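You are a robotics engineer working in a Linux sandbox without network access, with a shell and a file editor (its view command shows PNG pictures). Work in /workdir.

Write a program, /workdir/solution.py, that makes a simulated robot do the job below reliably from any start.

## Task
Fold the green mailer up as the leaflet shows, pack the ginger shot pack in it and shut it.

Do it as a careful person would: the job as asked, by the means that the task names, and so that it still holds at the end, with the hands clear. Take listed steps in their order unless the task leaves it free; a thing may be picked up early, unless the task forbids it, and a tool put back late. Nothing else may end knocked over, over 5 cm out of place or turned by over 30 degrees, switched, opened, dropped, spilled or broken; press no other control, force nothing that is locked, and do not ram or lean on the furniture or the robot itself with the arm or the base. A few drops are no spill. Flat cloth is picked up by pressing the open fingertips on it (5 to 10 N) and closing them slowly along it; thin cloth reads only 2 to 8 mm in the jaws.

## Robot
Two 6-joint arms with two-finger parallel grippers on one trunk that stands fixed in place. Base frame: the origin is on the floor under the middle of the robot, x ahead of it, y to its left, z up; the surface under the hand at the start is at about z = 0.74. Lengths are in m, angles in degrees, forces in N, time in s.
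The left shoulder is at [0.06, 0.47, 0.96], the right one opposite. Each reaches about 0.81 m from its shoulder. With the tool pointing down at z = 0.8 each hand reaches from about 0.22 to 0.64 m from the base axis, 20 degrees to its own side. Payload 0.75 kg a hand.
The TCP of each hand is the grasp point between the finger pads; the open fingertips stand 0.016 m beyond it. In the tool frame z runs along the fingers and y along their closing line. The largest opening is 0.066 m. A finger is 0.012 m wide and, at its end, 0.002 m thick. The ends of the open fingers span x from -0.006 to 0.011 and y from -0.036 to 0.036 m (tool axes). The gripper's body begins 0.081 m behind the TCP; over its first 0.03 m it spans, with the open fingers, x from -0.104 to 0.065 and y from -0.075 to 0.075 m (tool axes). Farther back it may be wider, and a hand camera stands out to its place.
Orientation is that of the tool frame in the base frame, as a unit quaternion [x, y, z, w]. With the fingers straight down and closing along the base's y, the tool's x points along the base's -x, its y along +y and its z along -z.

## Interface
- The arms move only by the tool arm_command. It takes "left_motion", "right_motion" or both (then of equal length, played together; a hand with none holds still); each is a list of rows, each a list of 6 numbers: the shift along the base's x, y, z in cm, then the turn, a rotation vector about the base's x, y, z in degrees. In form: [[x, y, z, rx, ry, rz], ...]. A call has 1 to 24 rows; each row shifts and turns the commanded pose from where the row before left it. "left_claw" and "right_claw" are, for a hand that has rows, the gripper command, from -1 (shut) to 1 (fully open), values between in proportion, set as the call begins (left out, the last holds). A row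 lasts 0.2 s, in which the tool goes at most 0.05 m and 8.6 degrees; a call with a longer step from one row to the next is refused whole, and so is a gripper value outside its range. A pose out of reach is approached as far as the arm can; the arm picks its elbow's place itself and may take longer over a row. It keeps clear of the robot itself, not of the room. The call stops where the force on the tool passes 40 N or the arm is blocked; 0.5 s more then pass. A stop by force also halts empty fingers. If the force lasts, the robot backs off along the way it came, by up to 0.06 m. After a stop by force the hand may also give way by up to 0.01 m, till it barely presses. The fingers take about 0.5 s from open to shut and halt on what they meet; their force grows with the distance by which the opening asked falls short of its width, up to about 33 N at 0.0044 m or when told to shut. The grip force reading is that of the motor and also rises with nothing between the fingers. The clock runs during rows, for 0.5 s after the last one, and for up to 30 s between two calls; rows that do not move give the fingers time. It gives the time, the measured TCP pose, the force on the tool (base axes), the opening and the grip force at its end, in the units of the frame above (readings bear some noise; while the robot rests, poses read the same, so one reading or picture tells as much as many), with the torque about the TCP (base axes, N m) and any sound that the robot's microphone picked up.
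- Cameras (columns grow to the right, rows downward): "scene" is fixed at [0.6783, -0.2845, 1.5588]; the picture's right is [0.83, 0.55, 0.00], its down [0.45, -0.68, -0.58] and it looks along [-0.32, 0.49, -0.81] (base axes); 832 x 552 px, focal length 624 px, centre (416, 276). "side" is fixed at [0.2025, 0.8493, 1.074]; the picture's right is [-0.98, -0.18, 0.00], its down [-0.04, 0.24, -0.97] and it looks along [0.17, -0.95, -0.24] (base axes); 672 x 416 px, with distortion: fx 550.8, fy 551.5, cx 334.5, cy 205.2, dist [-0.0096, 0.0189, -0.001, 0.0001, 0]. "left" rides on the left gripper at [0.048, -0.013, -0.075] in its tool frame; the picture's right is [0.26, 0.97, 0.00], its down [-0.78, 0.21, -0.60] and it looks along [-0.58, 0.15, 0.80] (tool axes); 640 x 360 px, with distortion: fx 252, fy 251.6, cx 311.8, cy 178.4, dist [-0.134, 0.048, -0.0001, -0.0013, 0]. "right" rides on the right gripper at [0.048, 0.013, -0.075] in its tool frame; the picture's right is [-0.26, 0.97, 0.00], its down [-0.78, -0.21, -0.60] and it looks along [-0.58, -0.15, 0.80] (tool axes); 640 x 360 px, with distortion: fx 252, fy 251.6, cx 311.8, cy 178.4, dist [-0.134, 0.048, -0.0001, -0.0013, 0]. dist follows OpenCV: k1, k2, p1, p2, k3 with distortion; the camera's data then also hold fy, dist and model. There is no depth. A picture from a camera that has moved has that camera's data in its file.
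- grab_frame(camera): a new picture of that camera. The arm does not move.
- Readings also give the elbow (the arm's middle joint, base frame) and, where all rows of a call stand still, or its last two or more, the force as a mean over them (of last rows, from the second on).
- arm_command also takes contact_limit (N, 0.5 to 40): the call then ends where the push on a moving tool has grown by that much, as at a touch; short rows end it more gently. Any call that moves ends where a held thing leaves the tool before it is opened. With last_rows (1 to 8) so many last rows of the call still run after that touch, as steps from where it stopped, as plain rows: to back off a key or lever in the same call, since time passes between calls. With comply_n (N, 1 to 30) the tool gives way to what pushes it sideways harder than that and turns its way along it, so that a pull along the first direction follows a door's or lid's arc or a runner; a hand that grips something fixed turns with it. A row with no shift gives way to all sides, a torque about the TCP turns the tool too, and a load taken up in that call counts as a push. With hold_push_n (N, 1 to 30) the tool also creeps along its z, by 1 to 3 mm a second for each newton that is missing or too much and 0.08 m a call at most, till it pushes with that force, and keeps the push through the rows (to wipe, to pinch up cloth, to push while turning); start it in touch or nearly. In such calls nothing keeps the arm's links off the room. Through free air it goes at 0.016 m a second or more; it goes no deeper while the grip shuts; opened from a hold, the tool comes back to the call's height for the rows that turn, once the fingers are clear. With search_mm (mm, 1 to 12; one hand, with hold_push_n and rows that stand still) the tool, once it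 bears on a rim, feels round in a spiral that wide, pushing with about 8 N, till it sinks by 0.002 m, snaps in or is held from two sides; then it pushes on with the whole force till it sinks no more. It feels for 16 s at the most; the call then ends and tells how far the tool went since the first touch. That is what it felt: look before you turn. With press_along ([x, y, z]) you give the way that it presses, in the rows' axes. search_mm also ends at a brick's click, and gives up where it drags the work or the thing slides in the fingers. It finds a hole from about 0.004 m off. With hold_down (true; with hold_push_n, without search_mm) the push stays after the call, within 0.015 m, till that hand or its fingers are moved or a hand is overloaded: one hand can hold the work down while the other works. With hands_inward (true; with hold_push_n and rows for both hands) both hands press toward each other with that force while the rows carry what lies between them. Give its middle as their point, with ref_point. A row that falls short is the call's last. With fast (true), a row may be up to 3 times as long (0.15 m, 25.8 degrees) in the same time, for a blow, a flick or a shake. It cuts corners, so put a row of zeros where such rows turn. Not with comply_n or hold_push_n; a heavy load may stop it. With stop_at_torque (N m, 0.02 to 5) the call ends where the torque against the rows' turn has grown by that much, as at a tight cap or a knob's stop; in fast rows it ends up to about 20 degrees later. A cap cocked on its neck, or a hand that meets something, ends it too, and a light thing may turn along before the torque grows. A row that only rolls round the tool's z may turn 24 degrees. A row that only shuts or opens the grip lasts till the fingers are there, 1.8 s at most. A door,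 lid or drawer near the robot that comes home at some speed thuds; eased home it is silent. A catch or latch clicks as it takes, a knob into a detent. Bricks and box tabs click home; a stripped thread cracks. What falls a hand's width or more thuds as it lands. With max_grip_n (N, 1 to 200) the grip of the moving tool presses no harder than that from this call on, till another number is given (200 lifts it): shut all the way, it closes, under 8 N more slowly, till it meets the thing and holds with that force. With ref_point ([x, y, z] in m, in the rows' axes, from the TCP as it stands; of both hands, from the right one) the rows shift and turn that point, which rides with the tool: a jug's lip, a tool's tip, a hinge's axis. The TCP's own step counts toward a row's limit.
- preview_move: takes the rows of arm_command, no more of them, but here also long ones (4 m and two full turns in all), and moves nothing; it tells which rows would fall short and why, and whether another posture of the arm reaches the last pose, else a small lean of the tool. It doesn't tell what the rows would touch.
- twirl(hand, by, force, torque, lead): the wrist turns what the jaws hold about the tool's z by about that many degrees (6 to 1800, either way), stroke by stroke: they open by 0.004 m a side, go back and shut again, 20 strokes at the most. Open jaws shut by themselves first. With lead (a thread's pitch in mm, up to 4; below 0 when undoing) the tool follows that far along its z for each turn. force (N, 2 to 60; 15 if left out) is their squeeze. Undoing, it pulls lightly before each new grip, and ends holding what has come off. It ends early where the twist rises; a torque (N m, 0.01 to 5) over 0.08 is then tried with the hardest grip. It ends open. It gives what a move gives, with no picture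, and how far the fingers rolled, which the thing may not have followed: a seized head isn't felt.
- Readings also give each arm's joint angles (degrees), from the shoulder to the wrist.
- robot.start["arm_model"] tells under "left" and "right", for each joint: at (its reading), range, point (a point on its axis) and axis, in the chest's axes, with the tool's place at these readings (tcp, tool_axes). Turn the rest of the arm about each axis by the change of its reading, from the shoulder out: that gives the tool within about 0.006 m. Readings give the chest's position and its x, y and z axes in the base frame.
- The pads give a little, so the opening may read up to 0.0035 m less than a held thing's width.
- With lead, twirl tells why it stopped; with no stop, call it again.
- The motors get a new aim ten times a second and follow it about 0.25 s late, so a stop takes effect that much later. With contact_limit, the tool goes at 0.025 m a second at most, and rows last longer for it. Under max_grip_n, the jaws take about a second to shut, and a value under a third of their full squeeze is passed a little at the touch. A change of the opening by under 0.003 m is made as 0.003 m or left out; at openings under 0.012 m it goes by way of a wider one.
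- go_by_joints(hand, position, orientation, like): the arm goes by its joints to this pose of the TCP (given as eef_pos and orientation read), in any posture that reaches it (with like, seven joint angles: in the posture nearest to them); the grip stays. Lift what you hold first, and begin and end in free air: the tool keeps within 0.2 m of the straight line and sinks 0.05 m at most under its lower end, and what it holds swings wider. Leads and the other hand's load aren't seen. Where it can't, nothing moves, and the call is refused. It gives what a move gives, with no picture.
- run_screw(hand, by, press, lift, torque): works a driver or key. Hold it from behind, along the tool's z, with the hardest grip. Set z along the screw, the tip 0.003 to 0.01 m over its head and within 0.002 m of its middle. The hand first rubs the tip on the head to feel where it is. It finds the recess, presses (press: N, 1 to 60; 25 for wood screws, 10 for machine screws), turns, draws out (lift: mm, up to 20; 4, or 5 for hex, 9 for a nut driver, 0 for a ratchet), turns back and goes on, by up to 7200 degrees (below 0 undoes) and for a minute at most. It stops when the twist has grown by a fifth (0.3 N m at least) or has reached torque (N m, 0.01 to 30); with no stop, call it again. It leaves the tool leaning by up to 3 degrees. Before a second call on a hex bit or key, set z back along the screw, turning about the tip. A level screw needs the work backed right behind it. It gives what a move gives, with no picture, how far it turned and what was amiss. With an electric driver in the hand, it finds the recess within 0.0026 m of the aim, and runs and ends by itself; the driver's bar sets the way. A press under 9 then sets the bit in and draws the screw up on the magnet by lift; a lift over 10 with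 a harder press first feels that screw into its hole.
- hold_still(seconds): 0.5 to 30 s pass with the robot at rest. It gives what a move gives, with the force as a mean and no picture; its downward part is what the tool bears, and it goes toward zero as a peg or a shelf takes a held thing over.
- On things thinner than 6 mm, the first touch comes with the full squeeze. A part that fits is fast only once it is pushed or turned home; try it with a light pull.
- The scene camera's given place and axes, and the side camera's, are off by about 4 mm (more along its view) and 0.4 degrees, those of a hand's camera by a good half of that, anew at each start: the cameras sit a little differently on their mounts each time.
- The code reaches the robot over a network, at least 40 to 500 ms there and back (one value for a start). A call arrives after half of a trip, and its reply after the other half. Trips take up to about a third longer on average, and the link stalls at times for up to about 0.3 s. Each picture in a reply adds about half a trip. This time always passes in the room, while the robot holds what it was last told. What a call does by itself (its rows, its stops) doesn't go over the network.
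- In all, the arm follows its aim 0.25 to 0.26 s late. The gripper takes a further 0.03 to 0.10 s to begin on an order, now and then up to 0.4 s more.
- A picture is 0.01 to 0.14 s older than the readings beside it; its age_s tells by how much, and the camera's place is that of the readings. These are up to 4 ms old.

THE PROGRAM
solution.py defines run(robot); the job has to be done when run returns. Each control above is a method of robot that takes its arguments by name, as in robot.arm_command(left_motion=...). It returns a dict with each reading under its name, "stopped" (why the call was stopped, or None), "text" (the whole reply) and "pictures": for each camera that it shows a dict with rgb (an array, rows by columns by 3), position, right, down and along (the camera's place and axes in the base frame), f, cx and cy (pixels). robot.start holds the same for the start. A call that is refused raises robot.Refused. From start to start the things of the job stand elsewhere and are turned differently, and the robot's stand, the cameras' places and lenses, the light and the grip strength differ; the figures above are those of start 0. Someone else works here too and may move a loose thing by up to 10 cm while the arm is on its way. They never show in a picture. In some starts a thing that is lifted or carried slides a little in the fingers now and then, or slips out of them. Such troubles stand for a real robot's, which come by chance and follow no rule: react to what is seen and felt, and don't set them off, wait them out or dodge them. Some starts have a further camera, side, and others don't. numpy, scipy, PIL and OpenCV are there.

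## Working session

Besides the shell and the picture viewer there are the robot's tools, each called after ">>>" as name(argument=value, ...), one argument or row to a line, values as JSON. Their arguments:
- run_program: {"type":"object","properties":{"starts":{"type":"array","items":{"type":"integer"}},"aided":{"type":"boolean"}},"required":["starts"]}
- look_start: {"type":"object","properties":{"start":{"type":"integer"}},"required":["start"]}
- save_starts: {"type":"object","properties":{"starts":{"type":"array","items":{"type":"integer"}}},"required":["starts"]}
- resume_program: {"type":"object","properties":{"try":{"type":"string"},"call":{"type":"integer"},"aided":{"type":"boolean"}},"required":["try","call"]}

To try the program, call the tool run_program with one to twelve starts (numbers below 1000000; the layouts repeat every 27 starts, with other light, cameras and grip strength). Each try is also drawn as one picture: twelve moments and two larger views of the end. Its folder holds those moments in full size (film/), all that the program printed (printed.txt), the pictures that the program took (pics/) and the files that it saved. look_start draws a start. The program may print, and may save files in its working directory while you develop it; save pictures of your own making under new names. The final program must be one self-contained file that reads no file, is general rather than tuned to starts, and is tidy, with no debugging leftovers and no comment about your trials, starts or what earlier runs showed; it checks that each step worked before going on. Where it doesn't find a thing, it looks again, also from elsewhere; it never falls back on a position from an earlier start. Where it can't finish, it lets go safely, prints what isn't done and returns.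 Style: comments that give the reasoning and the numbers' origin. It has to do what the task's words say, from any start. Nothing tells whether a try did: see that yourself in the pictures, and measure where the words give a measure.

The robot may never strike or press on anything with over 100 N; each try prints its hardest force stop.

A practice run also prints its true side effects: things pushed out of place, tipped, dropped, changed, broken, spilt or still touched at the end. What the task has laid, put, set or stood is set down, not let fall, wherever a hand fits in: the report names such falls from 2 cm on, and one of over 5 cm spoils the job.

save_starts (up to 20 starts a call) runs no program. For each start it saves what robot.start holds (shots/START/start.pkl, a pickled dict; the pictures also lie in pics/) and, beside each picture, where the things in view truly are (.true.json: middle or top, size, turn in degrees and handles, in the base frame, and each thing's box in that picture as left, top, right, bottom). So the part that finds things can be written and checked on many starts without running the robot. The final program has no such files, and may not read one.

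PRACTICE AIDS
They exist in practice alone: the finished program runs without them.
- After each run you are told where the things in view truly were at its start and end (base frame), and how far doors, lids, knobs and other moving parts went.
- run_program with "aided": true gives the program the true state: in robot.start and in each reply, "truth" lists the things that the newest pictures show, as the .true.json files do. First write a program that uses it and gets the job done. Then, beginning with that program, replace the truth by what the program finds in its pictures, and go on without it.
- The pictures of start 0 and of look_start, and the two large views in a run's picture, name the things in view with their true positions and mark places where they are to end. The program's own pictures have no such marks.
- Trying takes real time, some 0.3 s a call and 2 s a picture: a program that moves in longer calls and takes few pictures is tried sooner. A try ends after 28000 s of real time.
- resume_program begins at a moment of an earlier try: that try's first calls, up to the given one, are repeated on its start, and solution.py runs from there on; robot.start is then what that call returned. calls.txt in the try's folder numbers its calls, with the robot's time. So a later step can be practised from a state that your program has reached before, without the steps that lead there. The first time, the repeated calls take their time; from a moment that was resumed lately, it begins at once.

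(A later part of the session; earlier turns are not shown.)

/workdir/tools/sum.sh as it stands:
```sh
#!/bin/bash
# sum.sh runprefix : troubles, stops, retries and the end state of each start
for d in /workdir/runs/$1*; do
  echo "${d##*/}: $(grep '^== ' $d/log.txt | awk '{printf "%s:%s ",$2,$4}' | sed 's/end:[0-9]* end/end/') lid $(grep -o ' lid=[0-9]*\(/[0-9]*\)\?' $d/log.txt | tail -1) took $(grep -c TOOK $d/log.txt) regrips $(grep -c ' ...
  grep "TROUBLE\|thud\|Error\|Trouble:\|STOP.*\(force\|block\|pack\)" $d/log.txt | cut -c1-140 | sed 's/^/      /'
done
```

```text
truly, parts that move: green mailer right front ear turns from 90 (shut) to 0 (open) degrees: -0 at the start, -10.6 to 147.8 on the way, 89.4 at the end; green mailer right inner wall turns from 90 (shut) to 0 (open) degrees: 0 at the start, 0 to 99.9 on the way, 84.7 at the end; green mailer right wall top turns from 90 (shut) to 0 (open) degrees: 0 at the start, -0.2 to 99.8 on the way, 94.5 at the end; green mailer right outer wall turns from 90 (shut) to 0 (open) degrees: 0 at the start, 0 to 90.5 on the way, 89.4 at the end; green mailer front wall turns from 90 (shut) to 0 (open) degrees: 0 at the start, 0 to 139.6 on the way, 89 at the end; green mailer left back ear turns from 90 (shut) to 0 (open) degrees: 0 at the start, -27.6 to 144 on the way, 89.5 at the end; green mailer left lid wing turns from 90 (shut) to 0 (open) degrees: 0 at the start, 0 to 172 on the way, 101.4 at the end; green mailer left inner wall turns from 90 (shut) to 0 (open) degrees: 0 at the start, 0 to 99.9 on the way, 84.7 at the end

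start 301: the program ran to its end; ended at 1346 s after 644 calls; force stops 0; side effects: none; picture: runs/084_start301/film.png
truly, at the start (base frame, m): green mailer middle [0.274, -0.063, 0.741], turned -94.0 degrees; ginger shot pack middle [0.568, -0.273, 0.758], turned 27.0 degrees; green mailer inside top [0.278, -0.064, 0.743], turned -94.0 degrees; green mailer left back ear middle [0.357, 0.039, 0.741], turned to 0.0 degrees (shut 90.0, open 0.0); green mailer left outer wall middle [0.282, 0.049, 0.741], turned to -0.0 degrees (shut 90.0, open 0.0); green mailer left lid wing middle [0.433, 0.02, 0.741], turned to 0.0 degrees (shut 90.0, open 0.0); green mailer left wall top middle [0.284, 0.076, 0.741], turned to 0.0 degrees (shut 90.0, open 0.0); green mailer back wall middle [0.351, -0.069, 0.741], turned to -0.0 degrees (shut 90.0, open 0.0); green mailer left inner wall middle [0.286, 0.103, 0.741], turned to 0.0 degrees (shut 90.0, open 0.0); green mailer lid middle [0.425, -0.074, 0.741], turned to -0.0 degrees (shut 90.0, open 0.0); green mailer left front ear middle [0.207, 0.049, 0.741], turned to -0.0 degrees (shut 90.0, open 0.0); kale wad middle [0.427, -0.407, 0.764], turned -98.0 degrees; pineapple cube middle [0.355, -0.435, 0.764], turned -97.0 degrees; pineapple cube middle [0.36, -0.375, 0.764], turned -111.0 degrees; green mailer tuck flap middle [0.496, -0.079, 0.741], turned to 0.0 degrees (shut 90.0, open 0.0); green mailer front wall middle [0.198, -0.058, 0.741], turned to -0.0 degrees (shut 90.0, open 0.0)
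truly, at the end (base frame, m): green mailer middle [0.36, 0.0, 0.741], turned -94.0 degrees; ginger shot pack middle [0.363, 0.0, 0.761], turned 86.0 degrees; green mailer inside top [0.364, -0.001, 0.743], turned -94.0 degrees; green mailer right wall top middle [0.355, -0.085, 0.789], turned to 93.7 degrees (shut 90.0, open 0.0); green mailer left wall top middle [0.366, 0.085, 0.789], turned to 93.4 degrees (shut 90.0, open 0.0); green mailer right outer wall middle [0.355, -0.089, 0.766], turned to 89.4 degrees (shut 90.0, open 0.0); green mailer left outer wall middle [0.366, 0.088, 0.766], turned to 89.4 degrees (shut 90.0, open 0.0); green mailer left front ear middle [0.335, 0.087, 0.764], turned to 89.4 degrees (shut 90.0, open 0.0); green mailer right inner wall middle [0.355, -0.082, 0.765], turned to 85.4 degrees (shut 90.0, open 0.0); green mailer right back ear middle [0.384, -0.087, 0.764], turned to 89.5 degrees (shut 90.0, open 0.0); green mailer right front ear middle [0.325, -0.083, 0.764], turned to 89.4 degrees (shut 90.0, open 0.0); green mailer left inner wall middle [0.365, 0.081, 0.765], turned to 85.8 degrees (shut 90.0, open 0.0); green mailer right lid wing middle [0.355, -0.073, 0.77], turned to 103.4 degrees (shut 90.0, open 0.0); green mailer left lid wing middle [0.365, 0.073, 0.77], turned to 102.2 degrees (shut 90.0, open 0.0); green mailer left back ear middle [0.395, 0.083, 0.764], turned to 89.5 degrees (shut 90.0, open 0.0); kale wad middle [0.431, -0.35, 0.764], turned -85.0 degrees
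truly, parts that move: green mailer left back ear turns from 90 (shut) to 0 (open) degrees: 0 at the start, -19.5 to 148 on the way, 89.5 at the end; green mailer left outer wall turns from 90 (shut) to 0 (open) degrees: -0 at the start, -0 to 90.6 on the way, 89.4 at the end; green mailer left lid wing turns from 90 (shut) to 0 (open) degrees: 0 at the start, 0 to 172 on the way, 102.2 at the end; green mailer left wall top turns from 90 (shut) to 0 (open) degrees: 0 at the start, 0 to 99.8 on the way, 93.4 at the end; green mailer back wall turns from 90 (shut) to 0 (open) degrees: -0 at the start, -0 to 144.8 on the way, 91.4 at the end; green mailer left inner wall turns from 90 (shut) to 0 (open) degrees: 0 at the start, 0 to 107.5 on the way, 85.8 at the end; green mailer lid turns from 90 (shut) to 0 (open) degrees: -0 at the start, -1.7 to 91.2 on the way, 91.2 at the end; green mailer left front ear turns from 90 (shut) to 0 (open) degrees: -0 at the start, -5.9 to 144.9 on the way, 89.4 at the end

start 302: the program ran to its end; ended at 1158 s after 624 calls; force stops 0; side effects: none; picture: runs/084_start302/film.png
truly, at the start (base frame, m): green mailer middle [0.391, -0.025, 0.741], turned -89.0 degrees; ginger shot pack middle [0.603, -0.212, 0.758], turned -118.0 degrees; green mailer inside top [0.395, -0.025, 0.743], turned -89.0 degrees; green mailer left front ear middle [0.314, 0.081, 0.741], turned to -0.0 degrees (shut 90.0, open 0.0); green mailer right inner wall middle [0.395, -0.191, 0.741], turned to 0.0 degrees (shut 90.0, open 0.0); green mailer left outer wall middle [0.389, 0.088, 0.741], turned to -0.0 degrees (shut 90.0, open 0.0); green mailer left wall top middle [0.388, 0.115, 0.741], turned to 0.0 degrees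 (shut 90.0, open 0.0); pineapple cube middle [0.41, -0.375, 0.764], turned -111.0 degrees; green mailer left inner wall middle [0.387, 0.142, 0.741], turned to 0.0 degrees (shut 90.0, open 0.0); green mailer right wall top middle [0.394, -0.165, 0.741], turned to 0.0 degrees (shut 90.0, open 0.0); green mailer right front ear middle [0.318, -0.134, 0.741], turned to -0.0 degrees (shut 90.0, open 0.0); green mailer right outer wall middle [0.394, -0.137, 0.741], turned to 0.0 degrees (shut 90.0, open 0.0); green mailer front wall middle [0.315, -0.026, 0.741], turned to 0.0 degrees (shut 90.0, open 0.0); kale wad middle [0.481, -0.35, 0.764], turned -85.0 degrees; green mailer left back ear middle [0.464, 0.084, 0.741], turned to 0.0 degrees (shut 90.0, open 0.0); pineapple cube middle [0.405, -0.435, 0.764], turned -97.0 degrees
truly, at the end (base frame, m): green mailer middle [0.359, -0.002, 0.741], turned -96.0 degrees; ginger shot pack middle [0.364, -0.005, 0.761], turned -96.0 degrees; green mailer inside top [0.363, -0.003, 0.743], turned -96.0 degrees; green mailer right wall top middle [0.35, -0.087, 0.789], turned to 92.1 degrees (shut 90.0, open 0.0); green mailer left wall top middle [0.369, 0.082, 0.789], turned to 94.4 degrees (shut 90.0, open 0.0); green mailer right outer wall middle [0.349, -0.09, 0.766], turned to 89.4 degrees (shut 90.0, open 0.0); green mailer left outer wall middle [0.369, 0.086, 0.766], turned to 89.4 degrees (shut 90.0, open 0.0); green mailer left front ear middle [0.339, 0.086, 0.764], turned to 89.4 degrees (shut 90.0, open 0.0); green mailer right back ear middle [0.379, -0.09, 0.764], turned to 89.5 degrees (shut 90.0, open 0.0); green mailer right inner wall middle [0.35, -0.083, 0.766], turned to 87.0 degrees (shut 90.0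, open 0.0); green mailer left inner wall middle [0.368, 0.078, 0.765], turned to 84.7 degrees (shut 90.0, open 0.0); green mailer right lid wing middle [0.351, -0.075, 0.77], turned to 103.1 degrees (shut 90.0, open 0.0); green mailer left lid wing middle [0.367, 0.071, 0.77], turned to 101.9 degrees (shut 90.0, open 0.0); green mailer right front ear middle [0.319, -0.084, 0.764], turned to 89.4 degrees (shut 90.0, open 0.0); green mailer left back ear middle [0.398, 0.079, 0.764], turned to 89.5 degrees (shut 90.0, open 0.0); pineapple cube middle [0.41, -0.375, 0.764], turned -111.0 degrees
truly, parts that move: green mailer left front ear turns from 90 (shut) to 0 (open) degrees: -0 at the start, -10.6 to 142.6 on the way, 89.4 at the end; green mailer right inner wall turns from 90 (shut) to 0 (open) degrees: 0 at the start, 0 to 109.3 on the way, 87 at the end; green mailer left outer wall turns from 90 (shut) to 0 (open) degrees: -0 at the start, -0 to 90.6 on the way, 89.4 at the end; green mailer left wall top turns from 90 (shut) to 0 (open) degrees: 0 at the start, 0 to 99.8 on the way, 94.4 at the end; green mailer left inner wall turns from 90 (shut) to 0 (open) degrees: 0 at the start, 0 to 99.7 on the way, 84.7 at the end; green mailer right wall top turns from 90 (shut) to 0 (open) degrees: 0 at the start, -0.1 to 98.3 on the way, 92.1 at the end; green mailer right front ear turns from 90 (shut) to 0 (open) degrees: -0 at the start, -10.6 to 145.9 on the way, 89.4 at the end; green mailer right outer wall turns from 90 (shut) to 0 (open) degrees: 0 at the start, 0 to 90.5 on the way, 89.4 at the end

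start 303: the program ran to its end; ended at 1318 s after 667 calls; force stops 0; side effects: none; picture: runs/084_start303/film.png
truly, at the start (base frame, m): green mailer middle [0.333, 0.093, 0.741], turned -111.0 degrees; ginger shot pack middle [0.421, -0.131, 0.758], turned -167.0 degrees; green mailer inside top [0.336, 0.091, 0.743], turned -111.0 degrees; green mailer left outer wall middle [0.372, 0.198, 0.741], turned to -0.0 degrees (shut 90.0, open 0.0); green mailer left wall top middle [0.382, 0.224, 0.741], turned to 0.0 degrees (shut 90.0, open 0.0); green mailer left back ear middle [0.441, 0.167, 0.741], turned to 0.0 degrees (shut 90.0, open 0.0); green mailer left inner wall middle [0.391, 0.249, 0.741], turned to 0.0 degrees (shut 90.0, open 0.0); green mailer left front ear middle [0.3, 0.22, 0.741], turned to -0.0 degrees (shut 90.0, open 0.0); green mailer back wall middle [0.404, 0.066, 0.741], turned to -0.0 degrees (shut 90.0, open 0.0); green mailer front wall middle [0.261, 0.12, 0.741], turned to 0.0 degrees (shut 90.0, open 0.0); green mailer left lid wing middle [0.509, 0.127, 0.741], turned to 0.0 degrees (shut 90.0, open 0.0); green mailer lid middle [0.474, 0.04, 0.741], turned to -0.0 degrees (shut 90.0, open 0.0); green mailer right outer wall middle [0.293, -0.012, 0.741], turned to 0.0 degrees (shut 90.0, open 0.0); green mailer right back ear middle [0.365, -0.034, 0.741], turned to 0.0 degrees (shut 90.0, open 0.0); green mailer right inner wall middle [0.274, -0.063, 0.741], turned to 0.0 degrees (shut 90.0, open 0.0); green mailer right wall top middle [0.283, -0.038, 0.741], turned to 0.0 degrees (shut 90.0, open 0.0)
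truly, at the end (base frame, m): green mailer middle [0.354, 0.001, 0.741], turned -92.0 degrees; ginger shot pack middle [0.355, 0.002, 0.761], turned -92.0 degrees; green mailer inside top [0.358, 0.0, 0.743], turned -92.0 degrees; kale wad middle [0.381, -0.25, 0.764], turned -85.0 degrees; pineapple cube middle [0.31, -0.275, 0.764], turned -111.0 degrees; green mailer left wall top middle [0.357, 0.086, 0.79], turned to 86.0 degrees (shut 90.0, open 0.0); green mailer right wall top middle [0.351, -0.085, 0.789], turned to 93.4 degrees (shut 90.0, open 0.0); kale wad middle [0.377, -0.307, 0.764], turned -98.0 degrees; green mailer right outer wall middle [0.351, -0.088, 0.766], turned to 89.4 degrees (shut 90.0, open 0.0); green mailer left outer wall middle [0.357, 0.089, 0.766], turned to 89.4 degrees (shut 90.0, open 0.0); green mailer left front ear middle [0.327, 0.087, 0.764], turned to 89.4 degrees (shut 90.0, open 0.0); green mailer left inner wall middle [0.357, 0.082, 0.766], turned to 93.2 degrees (shut 90.0, open 0.0); green mailer right inner wall middle [0.351, -0.081, 0.765], turned to 85.7 degrees (shut 90.0, open 0.0); green mailer right front ear middle [0.321, -0.084, 0.764], turned to 89.4 degrees (shut 90.0, open 0.0); green mailer right back ear middle [0.38, -0.086, 0.764], turned to 89.5 degrees (shut 90.0, open 0.0); green mailer left lid wing middle [0.356, 0.074, 0.77], turned to 101.7 degrees (shut 90.0, open 0.0)
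truly, parts that move: green mailer left outer wall turns from 90 (shut) to 0 (open) degrees: -0 at the start, -0 to 90.6 on the way, 89.4 at the end; green mailer left wall top turns from 90 (shut) to 0 (open) degrees: 0 at the start, 0 to 99.9 on the way, 86 at the end; green mailer left back ear turns from 90 (shut) to 0 (open) degrees: 0 at the start, -24.1 to 147.8 on the way, 89.5 at the end; green mailer left inner wall turns from 90 (shut) to 0 (open) degrees: 0 at the start, 0 to 100.1 on the way, 93.2 at the end; green mailer left front ear turns from 90 (shut) to 0 (open) degrees: -0 at the start, -8.9 to 142.6 on the way, 89.4 at the end; green mailer back wall turns from 90 (shut) to 0 (open) degrees: -0 at the start, -0 to 146.5 on the way, 91.3 at the end; green mailer front wall turns from 90 (shut) to 0 (open) degrees: 0 at the start, 0 to 138.8 on the way, 89.2 at the end; green mailer left lid wing turns from 90 (shut) to 0 (open) degrees: 0 at the start, 0 to 172 on the way, 101.7 at the end

start 304: the program ran to its end; ended at 1258 s after 649 calls; force stops 0; side effects: none; picture: runs/084_start304/film.png
truly, at the start (base frame, m): green mailer middle [0.268, 0.012, 0.741], turned -127.0 degrees; ginger shot pack middle [0.409, -0.276, 0.758], turned 163.0 degrees; green mailer inside top [0.271, 0.009, 0.743], turned -127.0 degrees; green mailer left outer wall middle [0.336, 0.101, 0.741], turned to -0.0 degrees (shut 90.0, open 0.0); green mailer left wall top middle [0.353, 0.123, 0.741], turned to 0.0 degrees (shut 90.0, open 0.0); green mailer left inner wall middle [0.369, 0.144, 0.741], turned to 0.0 degrees (shut 90.0, open 0.0); green mailer left back ear middle [0.393, 0.051, 0.741], turned to 0.0 degrees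 (shut 90.0, open 0.0); green mailer left front ear middle [0.273, 0.143, 0.741], turned to -0.0 degrees (shut 90.0, open 0.0); green mailer tuck flap middle [0.444, -0.124, 0.741], turned to 0.0 degrees (shut 90.0, open 0.0); green mailer right lid wing middle [0.332, -0.156, 0.741], turned to 0.0 degrees (shut 90.0, open 0.0); kale wad middle [0.381, -0.4, 0.764], turned -85.0 degrees; green mailer back wall middle [0.328, -0.035, 0.741], turned to -0.0 degrees (shut 90.0, open 0.0); green mailer left lid wing middle [0.446, -0.007, 0.741], turned to 0.0 degrees (shut 90.0, open 0.0); green mailer lid middle [0.388, -0.081, 0.741], turned to -0.0 degrees (shut 90.0, open 0.0); green mailer front wall middle [0.207, 0.058, 0.741], turned to 0.0 degrees (shut 90.0, open 0.0); pineapple cube middle [0.31, -0.425, 0.764], turned -111.0 degrees
truly, at the end (base frame, m): green mailer middle [0.369, 0.002, 0.741], turned -97.0 degrees; ginger shot pack middle [0.373, 0.002, 0.761], turned -98.0 degrees; green mailer inside top [0.373, 0.002, 0.743], turned -97.0 degrees; green mailer left wall top middle [0.379, 0.087, 0.79], turned to 88.9 degrees (shut 90.0, open 0.0); green mailer right wall top middle [0.359, -0.082, 0.789], turned to 90.6 degrees (shut 90.0, open 0.0); green mailer left front ear middle [0.349, 0.091, 0.764], turned to 89.4 degrees (shut 90.0, open 0.0); green mailer left outer wall middle [0.38, 0.09, 0.766], turned to 89.4 degrees (shut 90.0, open 0.0); green mailer right outer wall middle [0.358, -0.085, 0.766], turned to 89.4 degrees (shut 90.0, open 0.0); green mailer left inner wall middle [0.379, 0.083, 0.766], turned to 90.2 degrees (shut 90.0, open 0.0); green mailer right back ear middle [0.388, -0.086, 0.763], turned to 89.5 degrees (shut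 90.0, open 0.0); green mailer left lid wing middle [0.378, 0.075, 0.77], turned to 101.6 degrees (shut 90.0, open 0.0); green mailer right inner wall middle [0.359, -0.078, 0.766], turned to 88.5 degrees (shut 90.0, open 0.0); green mailer right lid wing middle [0.36, -0.07, 0.77], turned to 103.1 degrees (shut 90.0, open 0.0); green mailer left back ear middle [0.408, 0.083, 0.763], turned to 89.5 degrees (shut 90.0, open 0.0); kale wad middle [0.381, -0.4, 0.764], turned -85.0 degrees; green mailer lid middle [0.369, 0.002, 0.787], turned to 91.2 degrees (shut 90.0, open 0.0)
truly, parts that move: green mailer left outer wall turns from 90 (shut) to 0 (open) degrees: -0 at the start, -0 to 90.6 on the way, 89.4 at the end; green mailer left wall top turns from 90 (shut) to 0 (open) degrees: 0 at the start, 0 to 99.9 on the way, 88.9 at the end; green mailer left inner wall turns from 90 (shut) to 0 (open) degrees: 0 at the start, 0 to 109.1 on the way, 90.2 at the end; green mailer left back ear turns from 90 (shut) to 0 (open) degrees: 0 at the start, -19.6 to 147.4 on the way, 89.5 at the end; green mailer left front ear turns from 90 (shut) to 0 (open) degrees: -0 at the start, -8.8 to 146.6 on the way, 89.4 at the end; green mailer tuck flap turns from 90 (shut) to 0 (open) degrees: 0 at the start, 0 to 117.4 on the way, 88.3 at the end; green mailer right lid wing turns from 90 (shut) to 0 (open) degrees: 0 at the start, 0 to 172 on the way, 103.1 at the end; green mailer back wall turns from 90 (shut) to 0 (open) degrees: -0 at the start, -0 to 144.8 on the way, 91.5 at the end

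start 305: the program ran to its end; ended at 1383 s after 734 calls; force stops 1, the hardest at 40 N; side effects: none; picture: runs/084_start305/film.png
truly, at the start (base frame, m): green mailer middle [0.281, 0.052, 0.741], turned -100.0 degrees; ginger shot pack middle [0.394, -0.21, 0.758], turned 71.0 degrees; green mailer inside top [0.285, 0.051, 0.743], turned -100.0 degrees; kale wad middle [0.381, -0.35, 0.764], turned -85.0 degrees; kale wad middle [0.377, -0.407, 0.764], turned -98.0 degrees; pineapple cube middle [0.31, -0.375, 0.764], turned -111.0 degrees; green mailer right lid wing middle [0.416, -0.067, 0.741], turned to 0.0 degrees (shut 90.0, open 0.0); kale wad middle [0.385, -0.465, 0.764], turned -110.0 degrees; green mailer right back ear middle [0.337, -0.067, 0.741], turned to 0.0 degrees (shut 90.0, open 0.0); small chopping board middle [0.345, -0.435, 0.746], turned -90.0 degrees; green mailer right inner wall middle [0.253, -0.113, 0.741], turned to 0.0 degrees (shut 90.0, open 0.0); green mailer left outer wall middle [0.3, 0.162, 0.741], turned to -0.0 degrees (shut 90.0, open 0.0); green mailer right wall top middle [0.258, -0.086, 0.741], turned to 0.0 degrees (shut 90.0, open 0.0); green mailer front wall middle [0.206, 0.064, 0.741], turned to 0.0 degrees (shut 90.0, open 0.0); green mailer left front ear middle [0.225, 0.17, 0.741], turned to -0.0 degrees (shut 90.0, open 0.0); green mailer left wall top middle [0.305, 0.189, 0.741], turned to 0.0 degrees (shut 90.0, open 0.0)
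truly, at the end (base frame, m): green mailer middle [0.362, 0.001, 0.741], turned -97.0 degrees; ginger shot pack middle [0.364, 0.0, 0.761], turned 83.0 degrees; green mailer inside top [0.366, 0.0, 0.743], turned -97.0 degrees; green mailer left wall top middle [0.372, 0.085, 0.789], turned to 93.5 degrees (shut 90.0, open 0.0); green mailer right wall top middle [0.351, -0.084, 0.789], turned to 94.1 degrees (shut 90.0, open 0.0); green mailer left front ear middle [0.342, 0.089, 0.764], turned to 89.4 degrees (shut 90.0, open 0.0); green mailer right outer wall middle [0.351, -0.087, 0.766], turned to 89.4 degrees (shut 90.0, open 0.0); green mailer left outer wall middle [0.372, 0.089, 0.766], turned to 89.4 degrees (shut 90.0, open 0.0); green mailer right back ear middle [0.381, -0.087, 0.764], turned to 89.5 degrees (shut 90.0, open 0.0); green mailer left inner wall middle [0.371, 0.082, 0.765], turned to 85.6 degrees (shut 90.0, open 0.0); green mailer right inner wall middle [0.352, -0.08, 0.765], turned to 85.0 degrees (shut 90.0, open 0.0); green mailer left lid wing middle [0.37, 0.074, 0.77], turned to 101.5 degrees (shut 90.0, open 0.0); green mailer right lid wing middle [0.353, -0.072, 0.77], turned to 103.2 degrees (shut 90.0, open 0.0); green mailer right front ear middle [0.321, -0.08, 0.764], turned to 89.4 degrees (shut 90.0, open 0.0); green mailer left back ear middle [0.401, 0.082, 0.764], turned to 89.5 degrees (shut 90.0, open 0.0); kale wad middle [0.381, -0.35, 0.764], turned -85.0 degrees
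truly, parts that move: green mailer right lid wing turns from 90 (shut) to 0 (open) degrees: 0 at the start, -0.1 to 172 on the way, 103.2 at the end; green mailer right back ear turns from 90 (shut) to 0 (open) degrees: 0 at the start, -15.9 to 148.2 on the way, 89.5 at the end; green mailer right inner wall turns from 90 (shut) to 0 (open) degrees: 0 at the start, 0 to 100.4 on the way, 85 at the end; green mailer left outer wall turns from 90 (shut) to 0 (open) degrees: -0 at the start, -0 to 90.6 on the way, 89.4 at the end; green mailer right wall top turns from 90 (shut) to 0 (open) degrees: 0 at the start, -0.2 to 98.3 on the way, 94.1 at the end; green mailer front wall turns from 90 (shut) to 0 (open) degrees: 0 at the start, 0 to 140.9 on the way, 89.2 at the end; green mailer left front ear turns from 90 (shut) to 0 (open) degrees: -0 at the start, -13.3 to 145.5 on the way, 89.4 at the end; green mailer left wall top turns from 90 (shut) to 0 (open) degrees: 0 at the start, 0 to 99.1 on the way, 93.5 at the end
While laying the blank out: stopped in row 18 (right hand): the force on the tool passed its limit at 40 N (the readings are from after the stop); the commanded pose is now the measured one.

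start 309: the program ran to its end; ended at 1215 s after 656 calls; force stops 0; side effects: none; picture: runs/084_start309/film.png
truly, at the start (base frame, m): green mailer middle [0.324, 0.113, 0.741], turned -63.0 degrees; ginger shot pack middle [0.34, -0.195, 0.758], turned 172.0 degrees; green mailer inside top [0.328, 0.115, 0.743], turned -63.0 degrees; green mailer right front ear middle [0.307, -0.017, 0.741], turned to -0.0 degrees (shut 90.0, open 0.0); green mailer right inner wall middle [0.401, -0.035, 0.741], turned to 0.0 degrees (shut 90.0, open 0.0); green mailer right wall top middle [0.389, -0.011, 0.741], turned to 0.0 degrees (shut 90.0, open 0.0); green mailer right outer wall middle [0.376, 0.013, 0.741], turned to -0.0 degrees (shut 90.0, open 0.0); green mailer left lid wing middle [0.417, 0.267, 0.741], turned to 0.0 degrees (shut 90.0, open 0.0); green mailer right back ear middle [0.44, 0.052, 0.741], turned to 0.0 degrees (shut 90.0, open 0.0); green mailer left back ear middle [0.342, 0.243, 0.741], turned to 0.0 degrees (shut 90.0, open 0.0); green mailer lid middle [0.459, 0.182, 0.741], turned to -0.0 degrees (shut 90.0, open 0.0); green mailer tuck flap middle [0.522, 0.215, 0.741], turned to 0.0 degrees (shut 90.0, open 0.0); green mailer front wall middle [0.257, 0.078, 0.741], turned to 0.0 degrees (shut 90.0, open 0.0); green mailer back wall middle [0.392, 0.148, 0.741], turned to -0.0 degrees (shut 90.0, open 0.0); green mailer left outer wall middle [0.273, 0.213, 0.741], turned to -0.0 degrees (shut 90.0, open 0.0); lolly stick middle [0.585, 0.517, 0.797], turned -90.0 degrees
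truly, at the end (base frame, m): green mailer middle [0.36, 0.0, 0.741], turned -94.0 degrees; ginger shot pack middle [0.362, 0.0, 0.761], turned -93.0 degrees; green mailer inside top [0.364, 0.0, 0.743], turned -94.0 degrees; green mailer right wall top middle [0.355, -0.085, 0.789], turned to 94.2 degrees (shut 90.0, open 0.0); green mailer left wall top middle [0.365, 0.085, 0.789], turned to 89.9 degrees (shut 90.0, open 0.0); green mailer right outer wall middle [0.354, -0.088, 0.766], turned to 89.4 degrees (shut 90.0, open 0.0); green mailer left outer wall middle [0.365, 0.089, 0.766], turned to 89.4 degrees (shut 90.0, open 0.0); green mailer left front ear middle [0.335, 0.087, 0.764], turned to 89.4 degrees (shut 90.0, open 0.0); green mailer right inner wall middle [0.355, -0.081, 0.765], turned to 85.0 degrees (shut 90.0, open 0.0); green mailer right back ear middle [0.384, -0.086, 0.764], turned to 89.5 degrees (shut 90.0, open 0.0); green mailer left inner wall middle [0.365, 0.082, 0.766], turned to 89.3 degrees (shut 90.0, open 0.0); green mailer right front ear middle [0.324, -0.083, 0.764], turned to 89.4 degrees (shut 90.0, open 0.0); green mailer right lid wing middle [0.355, -0.073, 0.77], turned to 103.4 degrees (shut 90.0, open 0.0); green mailer left lid wing middle [0.364, 0.074, 0.77], turned to 101.9 degrees (shut 90.0, open 0.0); green mailer left back ear middle [0.394, 0.083, 0.763], turned to 89.5 degrees (shut 90.0, open 0.0); kale wad middle [0.381, -0.35, 0.764], turned -85.0 degrees
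truly, parts that move: green mailer right front ear turns from 90 (shut) to 0 (open) degrees: -0 at the start, -7.8 to 148.7 on the way, 89.4 at the end; green mailer right inner wall turns from 90 (shut) to 0 (open) degrees: 0 at the start, 0 to 99.6 on the way, 85 at the end; green mailer right wall top turns from 90 (shut) to 0 (open) degrees: 0 at the start, -0.2 to 99 on the way, 94.2 at the end; green mailer right outer wall turns from 90 (shut) to 0 (open) degrees: -0 at the start, -0 to 90.5 on the way, 89.4 at the end; green mailer left lid wing turns from 90 (shut) to 0 (open) degrees: 0 at the start, 0 to 172 on the way, 101.9 at the end; green mailer right back ear turns from 90 (shut) to 0 (open) degrees: 0 at the start, -22.4 to 149.4 on the way, 89.5 at the end; green mailer left back ear turns from 90 (shut) to 0 (open) degrees: 0 at the start, -22.4 to 146 on the way, 89.5 at the end; green mailer lid turns from 90 (shut) to 0 (open) degrees: -0 at the start, -1.9 to 91.2 on the way, 91.2 at the end

start 310: the program ran to its end; ended at 1189 s after 648 calls; force stops 0; side effects: none; picture: runs/084_start310/film.png
truly, at the start (base frame, m): green mailer middle [0.339, 0.064, 0.741], turned -103.0 degrees; ginger shot pack middle [0.548, -0.167, 0.758], turned -60.0 degrees; green mailer inside top [0.343, 0.063, 0.743], turned -103.0 degrees; green mailer left wall top middle [0.37, 0.2, 0.741], turned to 0.0 degrees (shut 90.0, open 0.0); green mailer left inner wall middle [0.375, 0.227, 0.741], turned to 0.0 degrees (shut 90.0, open 0.0); green mailer left outer wall middle [0.364, 0.174, 0.741], turned to -0.0 degrees (shut 90.0, open 0.0); green mailer left front ear middle [0.289, 0.185, 0.741], turned to -0.0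 degrees (shut 90.0, open 0.0); green mailer left back ear middle [0.436, 0.153, 0.741], turned to 0.0 degrees (shut 90.0, open 0.0); green mailer front wall middle [0.265, 0.08, 0.741], turned to 0.0 degrees (shut 90.0, open 0.0); green mailer back wall middle [0.414, 0.047, 0.741], turned to -0.0 degrees (shut 90.0, open 0.0); green mailer left lid wing middle [0.509, 0.123, 0.741], turned to 0.0 degrees (shut 90.0, open 0.0); green mailer right inner wall middle [0.303, -0.099, 0.741], turned to 0.0 degrees (shut 90.0, open 0.0); green mailer right wall top middle [0.309, -0.073, 0.741], turned to 0.0 degrees (shut 90.0, open 0.0); green mailer right outer wall middle [0.315, -0.046, 0.741], turned to 0.0 degrees (shut 90.0, open 0.0); green mailer right front ear middle [0.243, -0.025, 0.741], turned to -0.0 degrees (shut 90.0, open 0.0); green mailer lid middle [0.487, 0.031, 0.741], turned to -0.0 degrees (shut 90.0, open 0.0)
truly, at the end (base frame, m): green mailer middle [0.356, -0.003, 0.741], turned -93.0 degrees; ginger shot pack middle [0.359, -0.004, 0.761], turned -95.0 degrees; green mailer inside top [0.36, -0.003, 0.743], turned -93.0 degrees; green mailer left wall top middle [0.361, 0.082, 0.789], turned to 91.2 degrees (shut 90.0, open 0.0); green mailer right wall top middle [0.352, -0.088, 0.789], turned to 90.4 degrees (shut 90.0, open 0.0); pineapple cube middle [0.36, -0.325, 0.764], turned -111.0 degrees; green mailer left outer wall middle [0.361, 0.086, 0.766], turned to 89.4 degrees (shut 90.0, open 0.0); green mailer right outer wall middle [0.351, -0.091, 0.766], turned to 89.4 degrees (shut 90.0, open 0.0); green mailer left front ear middle [0.33, 0.084, 0.764], turned to 89.4 degrees (shut 90.0, open 0.0); kale wad middle [0.431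, -0.3, 0.764], turned -85.0 degrees; green mailer left inner wall middle [0.361, 0.079, 0.766], turned to 87.9 degrees (shut 90.0, open 0.0); green mailer right inner wall middle [0.352, -0.084, 0.766], turned to 88.8 degrees (shut 90.0, open 0.0); green mailer right front ear middle [0.321, -0.086, 0.764], turned to 89.4 degrees (shut 90.0, open 0.0); green mailer left lid wing middle [0.36, 0.071, 0.77], turned to 100.7 degrees (shut 90.0, open 0.0); green mailer right back ear middle [0.381, -0.089, 0.763], turned to 89.5 degrees (shut 90.0, open 0.0); green mailer right lid wing middle [0.352, -0.076, 0.77], turned to 101.6 degrees (shut 90.0, open 0.0)
truly, parts that move: green mailer left wall top turns from 90 (shut) to 0 (open) degrees: 0 at the start, 0 to 99.3 on the way, 91.2 at the end; green mailer left inner wall turns from 90 (shut) to 0 (open) degrees: 0 at the start, 0 to 108.1 on the way, 87.9 at the end; green mailer left outer wall turns from 90 (shut) to 0 (open) degrees: -0 at the start, -0 to 90.6 on the way, 89.4 at the end; green mailer left front ear turns from 90 (shut) to 0 (open) degrees: -0 at the start, -9.4 to 145 on the way, 89.4 at the end; green mailer left back ear turns from 90 (shut) to 0 (open) degrees: 0 at the start, -23.8 to 147.6 on the way, 89.5 at the end; green mailer front wall turns from 90 (shut) to 0 (open) degrees: 0 at the start, 0 to 139 on the way, 89 at the end; green mailer back wall turns from 90 (shut) to 0 (open) degrees: -0 at the start, -0 to 146.4 on the way, 91.5 at the end; green mailer left lid wing turns from 90 (shut) to 0 (open) degrees: 0 at the start, -0.1 to 172 on the way, 100.7 at the end

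start 316: the program ran to its end; ended at 1224 s after 666 calls; force stops 0; side effects: none; picture: runs/084_start316/film.png
truly, at the start (base frame, m): green mailer middle [0.396, 0.204, 0.741], turned -75.0 degrees; ginger shot pack middle [0.509, -0.064, 0.758], turned 122.0 degrees; green mailer inside top [0.4, 0.205, 0.743], turned -75.0 degrees; green mailer right front ear middle [0.352, 0.08, 0.741], turned to -0.0 degrees (shut 90.0, open 0.0); green mailer right inner wall middle [0.441, 0.043, 0.741], turned to 0.0 degrees (shut 90.0, open 0.0); green mailer right wall top middle [0.433, 0.069, 0.741], turned to 0.0 degrees (shut 90.0, open 0.0); green mailer right outer wall middle [0.426, 0.095, 0.741], turned to 0.0 degrees (shut 90.0, open 0.0); green mailer front wall middle [0.323, 0.183, 0.741], turned to 0.0 degrees (shut 90.0, open 0.0); green mailer right back ear middle [0.497, 0.12, 0.741], turned to 0.0 degrees (shut 90.0, open 0.0); pineapple cube middle [0.41, -0.225, 0.764], turned -111.0 degrees; kale wad middle [0.481, -0.2, 0.764], turned -85.0 degrees; green mailer left front ear middle [0.295, 0.287, 0.741], turned to -0.0 degrees (shut 90.0, open 0.0); green mailer left outer wall middle [0.366, 0.312, 0.741], turned to -0.0 degrees (shut 90.0, open 0.0); green mailer left wall top middle [0.359, 0.338, 0.741], turned to 0.0 degrees (shut 90.0, open 0.0); green mailer back wall middle [0.47, 0.224, 0.741], turned to -0.0 degrees (shut 90.0, open 0.0); green mailer left inner wall middle [0.352, 0.364, 0.741], turned to 0.0 degrees (shut 90.0, open 0.0)
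truly, at the end (base frame, m): green mailer middle [0.351, -0.001, 0.741], turned -98.0 degrees; ginger shot pack middle [0.355, -0.002, 0.761], turned 82.0 degrees; green mailer inside top [0.355, -0.001, 0.743], turned -98.0 degrees; pineapple cube middle [0.41, -0.225, 0.764], turned -111.0 degrees; pineapple cube middle [0.405, -0.285, 0.764], turned -97.0 degrees; green mailer right wall top middle [0.339, -0.085, 0.79], turned to 88.8 degrees (shut 90.0, open 0.0); green mailer left wall top middle [0.362, 0.084, 0.79], turned to 86.2 degrees (shut 90.0, open 0.0); green mailer right outer wall middle [0.339, -0.088, 0.766], turned to 89.4 degrees (shut 90.0, open 0.0); green mailer left front ear middle [0.332, 0.088, 0.764], turned to 89.4 degrees (shut 90.0, open 0.0); green mailer left outer wall middle [0.363, 0.087, 0.766], turned to 89.4 degrees (shut 90.0, open 0.0); green mailer right back ear middle [0.368, -0.089, 0.763], turned to 89.5 degrees (shut 90.0, open 0.0); green mailer right inner wall middle [0.34, -0.081, 0.766], turned to 90.4 degrees (shut 90.0, open 0.0); green mailer left inner wall middle [0.362, 0.08, 0.766], turned to 92.9 degrees (shut 90.0, open 0.0); green mailer right lid wing middle [0.341, -0.073, 0.77], turned to 103.3 degrees (shut 90.0, open 0.0); green mailer right front ear middle [0.309, -0.081, 0.764], turned to 89.4 degrees (shut 90.0, open 0.0); green mailer left lid wing middle [0.361, 0.072, 0.77], turned to 101.4 degrees (shut 90.0, open 0.0)
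truly, parts that move: green mailer right front ear turns from 90 (shut) to 0 (open) degrees: -0 at the start, -7.6 to 146.3 on the way, 89.4 at the end; green mailer right inner wall turns from 90 (shut) to 0 (open) degrees: 0 at the start, 0 to 99.7 on the way, 90.4 at the end; green mailer right wall top turns from 90 (shut) to 0 (open) degrees: 0 at the start, -0.2 to 98.9 on the way, 88.8 at the end; green mailer right outer wall turns from 90 (shut) to 0 (open) degrees: 0 at the start, 0 to 90.6 on the way, 89.4 at the end; green mailer front wall turns from 90 (shut) to 0 (open) degrees: 0 at the start, 0 to 138.2 on the way, 89 at the end; green mailer right back ear turns from 90 (shut) to 0 (open) degrees: 0 at the start, -19.3 to 148.1 on the way, 89.5 at the end; green mailer left front ear turns from 90 (shut) to 0 (open) degrees: -0 at the start, -7.6 to 143.5 on the way, 89.4 at the end; green mailer left outer wall turns from 90 (shut) to 0 (open) degrees: -0 at the start, -0 to 90.6 on the way, 89.4 at the end
While laying the blank out: the right arm would run into a joint's stop.

start 322: the program ran to its end; ended at 1209 s after 643 calls; force stops 0; side effects: none; picture: runs/084_start322/film.png
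truly, at the start (base frame, m): green mailer middle [0.284, 0.126, 0.741], turned -80.0 degrees; ginger shot pack middle [0.513, -0.018, 0.758], turned 21.0 degrees; green mailer inside top [0.288, 0.127, 0.743], turned -80.0 degrees; green mailer left lid wing middle [0.418, 0.246, 0.741], turned to 0.0 degrees (shut 90.0, open 0.0); green mailer left back ear middle [0.339, 0.246, 0.741], turned to 0.0 degrees (shut 90.0, open 0.0); green mailer tuck flap middle [0.503, 0.166, 0.741], turned to 0.0 degrees (shut 90.0, open 0.0); green mailer lid middle [0.433, 0.154, 0.741], turned to -0.0 degrees (shut 90.0, open 0.0); green mailer right wall top middle [0.309, -0.011, 0.741], turned to 0.0 degrees (shut 90.0, open 0.0); green mailer back wall middle [0.36, 0.14, 0.741], turned to -0.0 degrees (shut 90.0, open 0.0); green mailer right inner wall middle [0.314, -0.038, 0.741], turned to 0.0 degrees (shut 90.0, open 0.0); green mailer left inner wall middle [0.254, 0.29, 0.741], turned to 0.0 degrees (shut 90.0, open 0.0); green mailer right outer wall middle [0.304, 0.016, 0.741], turned to 0.0 degrees (shut 90.0, open 0.0); green mailer left wall top middle [0.259, 0.264, 0.741], turned to 0.0 degrees (shut 90.0, open 0.0); green mailer right front ear middle [0.23, 0.007, 0.741], turned to -0.0 degrees (shut 90.0, open 0.0); green mailer left outer wall middle [0.264, 0.237, 0.741], turned to -0.0 degrees (shut 90.0, open 0.0); green mailer right back ear middle [0.378, 0.034, 0.741], turned to 0.0 degrees (shut 90.0, open 0.0)
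truly, at the end (base frame, m): green mailer middle [0.354, -0.006, 0.741], turned -98.0 degrees; ginger shot pack middle [0.349, -0.004, 0.761], turned 83.0 degrees; green mailer inside top [0.358, -0.006, 0.743], turned -98.0 degrees; pineapple cube middle [0.36, -0.225, 0.764], turned -111.0 degrees; pineapple cube middle [0.355, -0.285, 0.764], turned -97.0 degrees; kale wad middle [0.431, -0.2, 0.764], turned -85.0 degrees; green mailer right wall top middle [0.342, -0.09, 0.789], turned to 93.3 degrees (shut 90.0, open 0.0); kale wad middle [0.427, -0.257, 0.764], turned -98.0 degrees; green mailer left wall top middle [0.366, 0.079, 0.79], turned to 86.6 degrees (shut 90.0, open 0.0); small chopping board middle [0.395, -0.285, 0.746], turned -90.0 degrees; green mailer right outer wall middle [0.341, -0.093, 0.766], turned to 89.4 degrees (shut 90.0, open 0.0); green mailer right back ear middle [0.371, -0.094, 0.764], turned to 89.5 degrees (shut 90.0, open 0.0); green mailer left front ear middle [0.336, 0.083, 0.764], turned to 89.4 degrees (shut 90.0, open 0.0); green mailer right inner wall middle [0.342, -0.086, 0.765], turned to 85.8 degrees (shut 90.0, open 0.0); green mailer left outer wall middle [0.367, 0.082, 0.766], turned to 89.4 degrees (shut 90.0, open 0.0); green mailer right lid wing middle [0.343, -0.078, 0.77], turned to 103.3 degrees (shut 90.0, open 0.0)
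truly, parts that move: green mailer left lid wing turns from 90 (shut) to 0 (open) degrees: 0 at the start, 0 to 172 on the way, 102 at the end; green mailer left back ear turns from 90 (shut) to 0 (open) degrees: 0 at the start, -24.4 to 147.5 on the way, 89.5 at the end; green mailer tuck flap turns from 90 (shut) to 0 (open) degrees: 0 at the start, 0 to 112.5 on the way, 88.2 at the end; green mailer lid turns from 90 (shut) to 0 (open) degrees: -0 at the start, -1.5 to 91.2 on the way, 91.2 at the end; green mailer right wall top turns from 90 (shut) to 0 (open) degrees: 0 at the start, -0.2 to 99.1 on the way, 93.3 at the end; green mailer back wall turns from 90 (shut) to 0 (open) degrees: -0 at the start, -0 to 146.6 on the way, 91.4 at the end; green mailer right inner wall turns from 90 (shut) to 0 (open) degrees: 0 at the start, 0 to 108.3 on the way, 85.8 at the end; green mailer left inner wall turns from 90 (shut) to 0 (open) degrees: 0 at the start, 0 to 108.8 on the way, 92.5 at the end
```

```bash
cd /workdir; tools/sum.sh 084; grep -h "SHOWN.*grip_pack" runs/084*/log.txt | awk '{print $3,$4}' | sort | awk '{a[$1]=a[$1]" "$2} END{for(k in a)print k,a[k]}'
```

```text
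084_start297: 0:34 1:109 2:156 3:204 4:237 5:293 6:333 7:415 8:507 9:531 10:560 11:593 12:619 end:619  lid  lid=88/91 took 2 regrips 1
084_start298: 0:34 1:109 2:156 3:193 4:226 5:282 6:322 7:420 8:533 9:566 10:595 11:628 12:654 end:654  lid  lid=88/91 took 2 regrips 1
084_start299: 0:34 1:143 2:190 3:238 4:271 5:327 6:367 7:450 8:542 9:565 10:594 11:627 12:653 end:653  lid  lid=89/91 took 2 regrips 1
084_start301: 0:34 1:104 2:162 3:210 4:259 5:315 6:355 7:437 8:532 9:556 10:585 11:618 12:644 end:644  lid  lid=88/91 took 1 regrips 1
084_start302: 0:35 1:92 2:139 3:187 4:220 5:276 6:316 7:420 8:512 9:536 10:565 11:598 12:624 end:624  lid  lid=89/91 took 1 regrips 1
084_start303: 0:34 1:120 2:178 3:215 4:264 5:320 6:360 7:463 8:555 9:579 10:608 11:641 12:667 end:667  lid  lid=88/91 took 2 regrips 1
084_start304: 0:35 1:105 2:165 3:213 4:246 5:302 6:342 7:424 8:537 9:561 10:590 11:623 12:649 end:649  lid  lid=88/91 took 1 regrips 1
084_start305: 0:34 1:161 2:208 3:267 4:316 5:372 6:412 7:509 8:622 9:646 10:675 11:708 12:734 end:734  lid  lid=89/91 took 2 regrips 1
        STOP 60 drag_blank:1226 stopped in row 18 (right hand): the force on the tool passed its limit at 40 N (the readings are from after the st
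      TROUBLE 60 Trouble('stopped in row 18 (right hand): the force on the tool passed its limit at 40 N (the readings are from after the stop); t
084_start309: 0:34 1:143 2:190 3:227 4:260 5:316 6:356 7:438 8:545 9:568 10:597 11:630 12:656 end:656  lid  lid=87/91 took 2 regrips 1
084_start310: 0:34 1:110 2:181 3:229 4:262 5:318 6:358 7:443 8:536 9:560 10:589 11:622 12:648 end:648  lid  lid=87/91 took 2 regrips 1
084_start316: 0:34 1:132 2:179 3:243 4:276 5:336 6:380 7:462 8:554 9:578 10:607 11:640 12:666 end:666  lid  lid=89/91 took 3 regrips 1
      TROUBLE 42 OutOfReach("the right arm would run into a joint's stop")
084_start322: 0:34 1:109 2:156 3:204 4:237 5:293 6:333 7:436 8:532 9:555 10:584 11:617 12:643 end:643  lid  lid=89/91 took 2 regrips 1
grip_pack:1094  0.71 0.76
grip_pack:1087  0.40 0.41 0.42 0.45 0.45 0.46 0.47 0.47 0.47 0.48 0.48 0.48 0.48 0.53 0.53 0.53 0.54 0.55 0.55 0.56 0.59 0.60
grip_pack:1084  0.62 0.67 0.67 0.68 0.68 0.69 0.69 0.69 0.69 0.69 0.70 0.70 0.70 0.70 0.70 0.70 0.71 0.72 0.73 0.73 0.74 0.74 0.79
```

```bash
cd /workdir; sed -n '/^== 0/,/^== 1/p' runs/084_start305/log.txt | grep -E "drag_blank|TROUBLE|PARK" | cut -c1-150 | head -36; echo; sed -n '/^== 0/,/^== 1/p' runs/084_start316/log.txt | grep -v "^\. " | cut -c1-150 | head -24
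```

```text
PARK [ 396. -240. -180.]
. 53 drag_blank:1218 l(5,115,70) e(1,1,-0) w0/26 r(3,162,71) e(-0,0,1) w0/26 | -0,0,-0
L 56 drag_blank:1219 281,61,-10 err 0.0,-0.1,0.0 doubt 0.002
. 57 drag_blank:1221 l(5,112,19) e(0,-1,1) w0/26 r(3,162,19) e(-1,-0,0) w0/26 | 0,-0,0
. 58 drag_blank:1222 l(4,113,7) e(-1,-0,0) w0/26 r(4,163,7) e(-0,1,-0) w0/25 | 0,-0,0
. 59 drag_blank:1223 l(3,114,5) e(-1,0,1) w0/26 r(4,165,3) e(0,3,-1) w0/26 | 0,-0,0
  STOP 60 drag_blank:1226 stopped in row 18 (right hand): the force on the tool passed its limit at 40 N (the readings are from after the stop); the c
  60 drag_blank:1226 l(-13,110,5) e(0,0,0) w0/26 r(178,90,1) e(0,-0,0) w0/0 | 29,6,22
TROUBLE 60 Trouble('stopped in row 18 (right hand): the force on the tool passed its limit at 40 N (the readings are from after the stop); the command
  79 drag_blank:1218 l(7,114,70) e(2,-0,-0) w0/26 r(80,103,71) e(2,0,-0) w0/25 | -0,-0,0
L 82 drag_blank:1219 263,78,-21 err 0.4,-0.5,0.1 doubt 0.003
. 83 drag_blank:1221 l(3,114,20) e(-2,0,2) w0/26 r(78,104,19) e(-0,1,-0) w0/26 | 0,-0,0
. 84 drag_blank:1222 l(3,114,6) e(-2,0,-1) w0/26 r(77,107,7) e(-2,3,-2) w0/26 | 0,-0,0
. 85 drag_blank:1223 l(3,114,5) e(-1,0,1) w0/25 r(77,105,3) e(-1,2,-1) w0/26 | 0,-0,0
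  86 drag_blank:1226 l(-12,113,5) e(-1,-0,1) w0/26 r(184,17,2) e(3,5,-2) w0/25 | 41,13,28
  87 drag_blank:1229 l(3,110,71) e(-1,-1,1) w0/26 r(83,107,74) e(2,3,3) w0/26 | -16,0,-9
. 88 drag_blank:1230 l(47,199,136) e(0,-1,1) w66/0 r(-65,191,135) e(1,-3,-0) w66/0 | -16,0,-9
L 91 drag_blank:1231 305,75,7 err 0.1,0.1,-0.1 doubt 0.001
  92 drag_blank:1218 l(5,114,70) e(2,2,-0) w0/26 r(4,116,71) e(0,3,1) w0/24 | 0,0,-0
L 95 drag_blank:1219 304,75,7 err 1.1,-0.1,-0.1 doubt 0.003
. 96 drag_blank:1221 l(5,112,19) e(0,-0,0) w0/26 r(5,114,19) e(-1,1,0) w0/24 | 1,-0,-0
. 97 drag_blank:1222 l(4,113,7) e(-1,1,-0) w0/26 r(3,115,5) e(-2,1,-2) w0/24 | 1,-0,-0
. 98 drag_blank:1223 l(3,114,4) e(-1,1,1) w0/26 r(4,114,3) e(-1,0,-1) w0/23 | 1,-0,-0
  99 drag_blank:1226 l(-6,96,5) e(-1,0,1) w0/26 r(114,101,3) e(0,3,-0) w0/24 | 31,-10,19
  100 drag_blank:1229 l(-1,111,70) e(-2,-0,0) w0/26 r(6,117,71) e(1,1,1) w0/23 | -22,2,-12
. 101 drag_blank:1230 l(118,169,135) e(-0,1,-0) w66/0 r(-132,153,136) e(1,-3,1) w66/0 | -22,2,-12
L 104 drag_blank:1231 337,69,26 err -0.2,0.1,-0.2 doubt 0.001
  105 drag_blank:1218 l(4,112,70) e(1,0,-1) w0/25 r(5,117,68) e(1,2,-2) w0/26 | -0,0,-0
L 108 drag_blank:1219 336,69,26 err 0.8,-0.4,-0.2 doubt 0.004
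. 109 drag_blank:1221 l(4,111,18) e(-0,-0,-1) w0/26 r(5,116,17) e(-0,1,-1) w0/26 | 1,-0,-0
. 110 drag_blank:1222 l(1,111,7) e(-2,0,-0) w0/26 r(5,116,7) e(-1,1,-1) w0/26 | 1,-0,-0
. 111 drag_blank:1223 l(3,112,5) e(-0,1,1) w0/25 r(3,116,3) e(-2,0,-0) w0/26 | 1,-0,-0
  112 drag_blank:1226 l(4,114,5) e(1,0,1) w0/25 r(39,110,3) e(-4,1,-0) w0/25 | 8,1,3
  113 drag_blank:1229 l(3,110,70) e(1,-1,-1) w0/26 r(5,117,73) e(0,1,2) w0/26 | -12,2,-6
. 114 drag_blank:1230 l(112,172,136) e(-0,-0,1) w66/0 r(-128,158,136) e(1,-2,1) w66/0 | -12,2,-6
L 117 drag_blank:1231 341,76,30 err -0.2,0.3,-0.2 doubt 0.001

== 0 call 34 clock 60 real 92
  SHOWN 34 bring:1900 0.66 520,-70,-58
PACK 520,-70,-58 err 1.6,1.6,0.2
PARK [ 576. -180. -225.]
  35 enter:894 r(-66,193,134) e(1,-1,-1) w66/0 | 0,0,0
  SHOWN 38 grip_pack:1084 0.70 522,-68,-57
  SHOWN 40 grip_pack:1087 0.45 519,-65,-57
  40 grip_pack:1087 r(35,287,19) e(-2,1,-4) w66/0 | 0,0,0
  41 grip_pack:1089 r(35,286,18) e(-2,-0,-5) w55/9 | 0,0,0 pack(32,-289,18,17,t0) inhand(1,7,-2)
TOOK 522,-68,-57 err 8.0,5.6,1.3 w 55.3 lean 18 beyond 0.8
  42 park_pack:1175 r(37,286,69) e(0,-0,-1) w55/8 | 0,0,0 pack(35,-288,70,18,t1) inhand(1,7,-2)
TROUBLE 42 OutOfReach("the right arm would run into a joint's stop")
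  43 back_off:1878 r(34,287,18) e(-4,1,-5) w55/9 | 0,0,0 pack(30,-290,18,18,t0) inhand(1,8,-2)
  44 back_off:1878 r(34,287,18) e(-3,1,-5) w55/8 | 0,0,0
  45 back_off:1877 r(33,287,18) e(-4,1,-5) w66/0 | 0,0,0
  49 back_off:1884 r(44,319,94) e(-1,-2,4) w66/0 | 0,0,0
L 56 stand_by:1890 406,196,16 err 0.4,-0.1,0.0 doubt 0.001
  SHOWN 56 bring:1900 0.63 515,-73,-57
PACK 515,-73,-57 err 1.4,3.0,-0.4
PARK [ 540. -168. -180.]
  57 enter:894 r(-64,192,141) e(2,-2,6) w66/0 | 0,-0,0
  SHOWN 60 grip_pack:1084 0.70 517,-73,-57
  60 grip_pack:1084 r(33,284,53) e(2,-5,3) w66/0 | 0,-0,0
  SHOWN 62 grip_pack:1087 0.40 515,-70,-57
```

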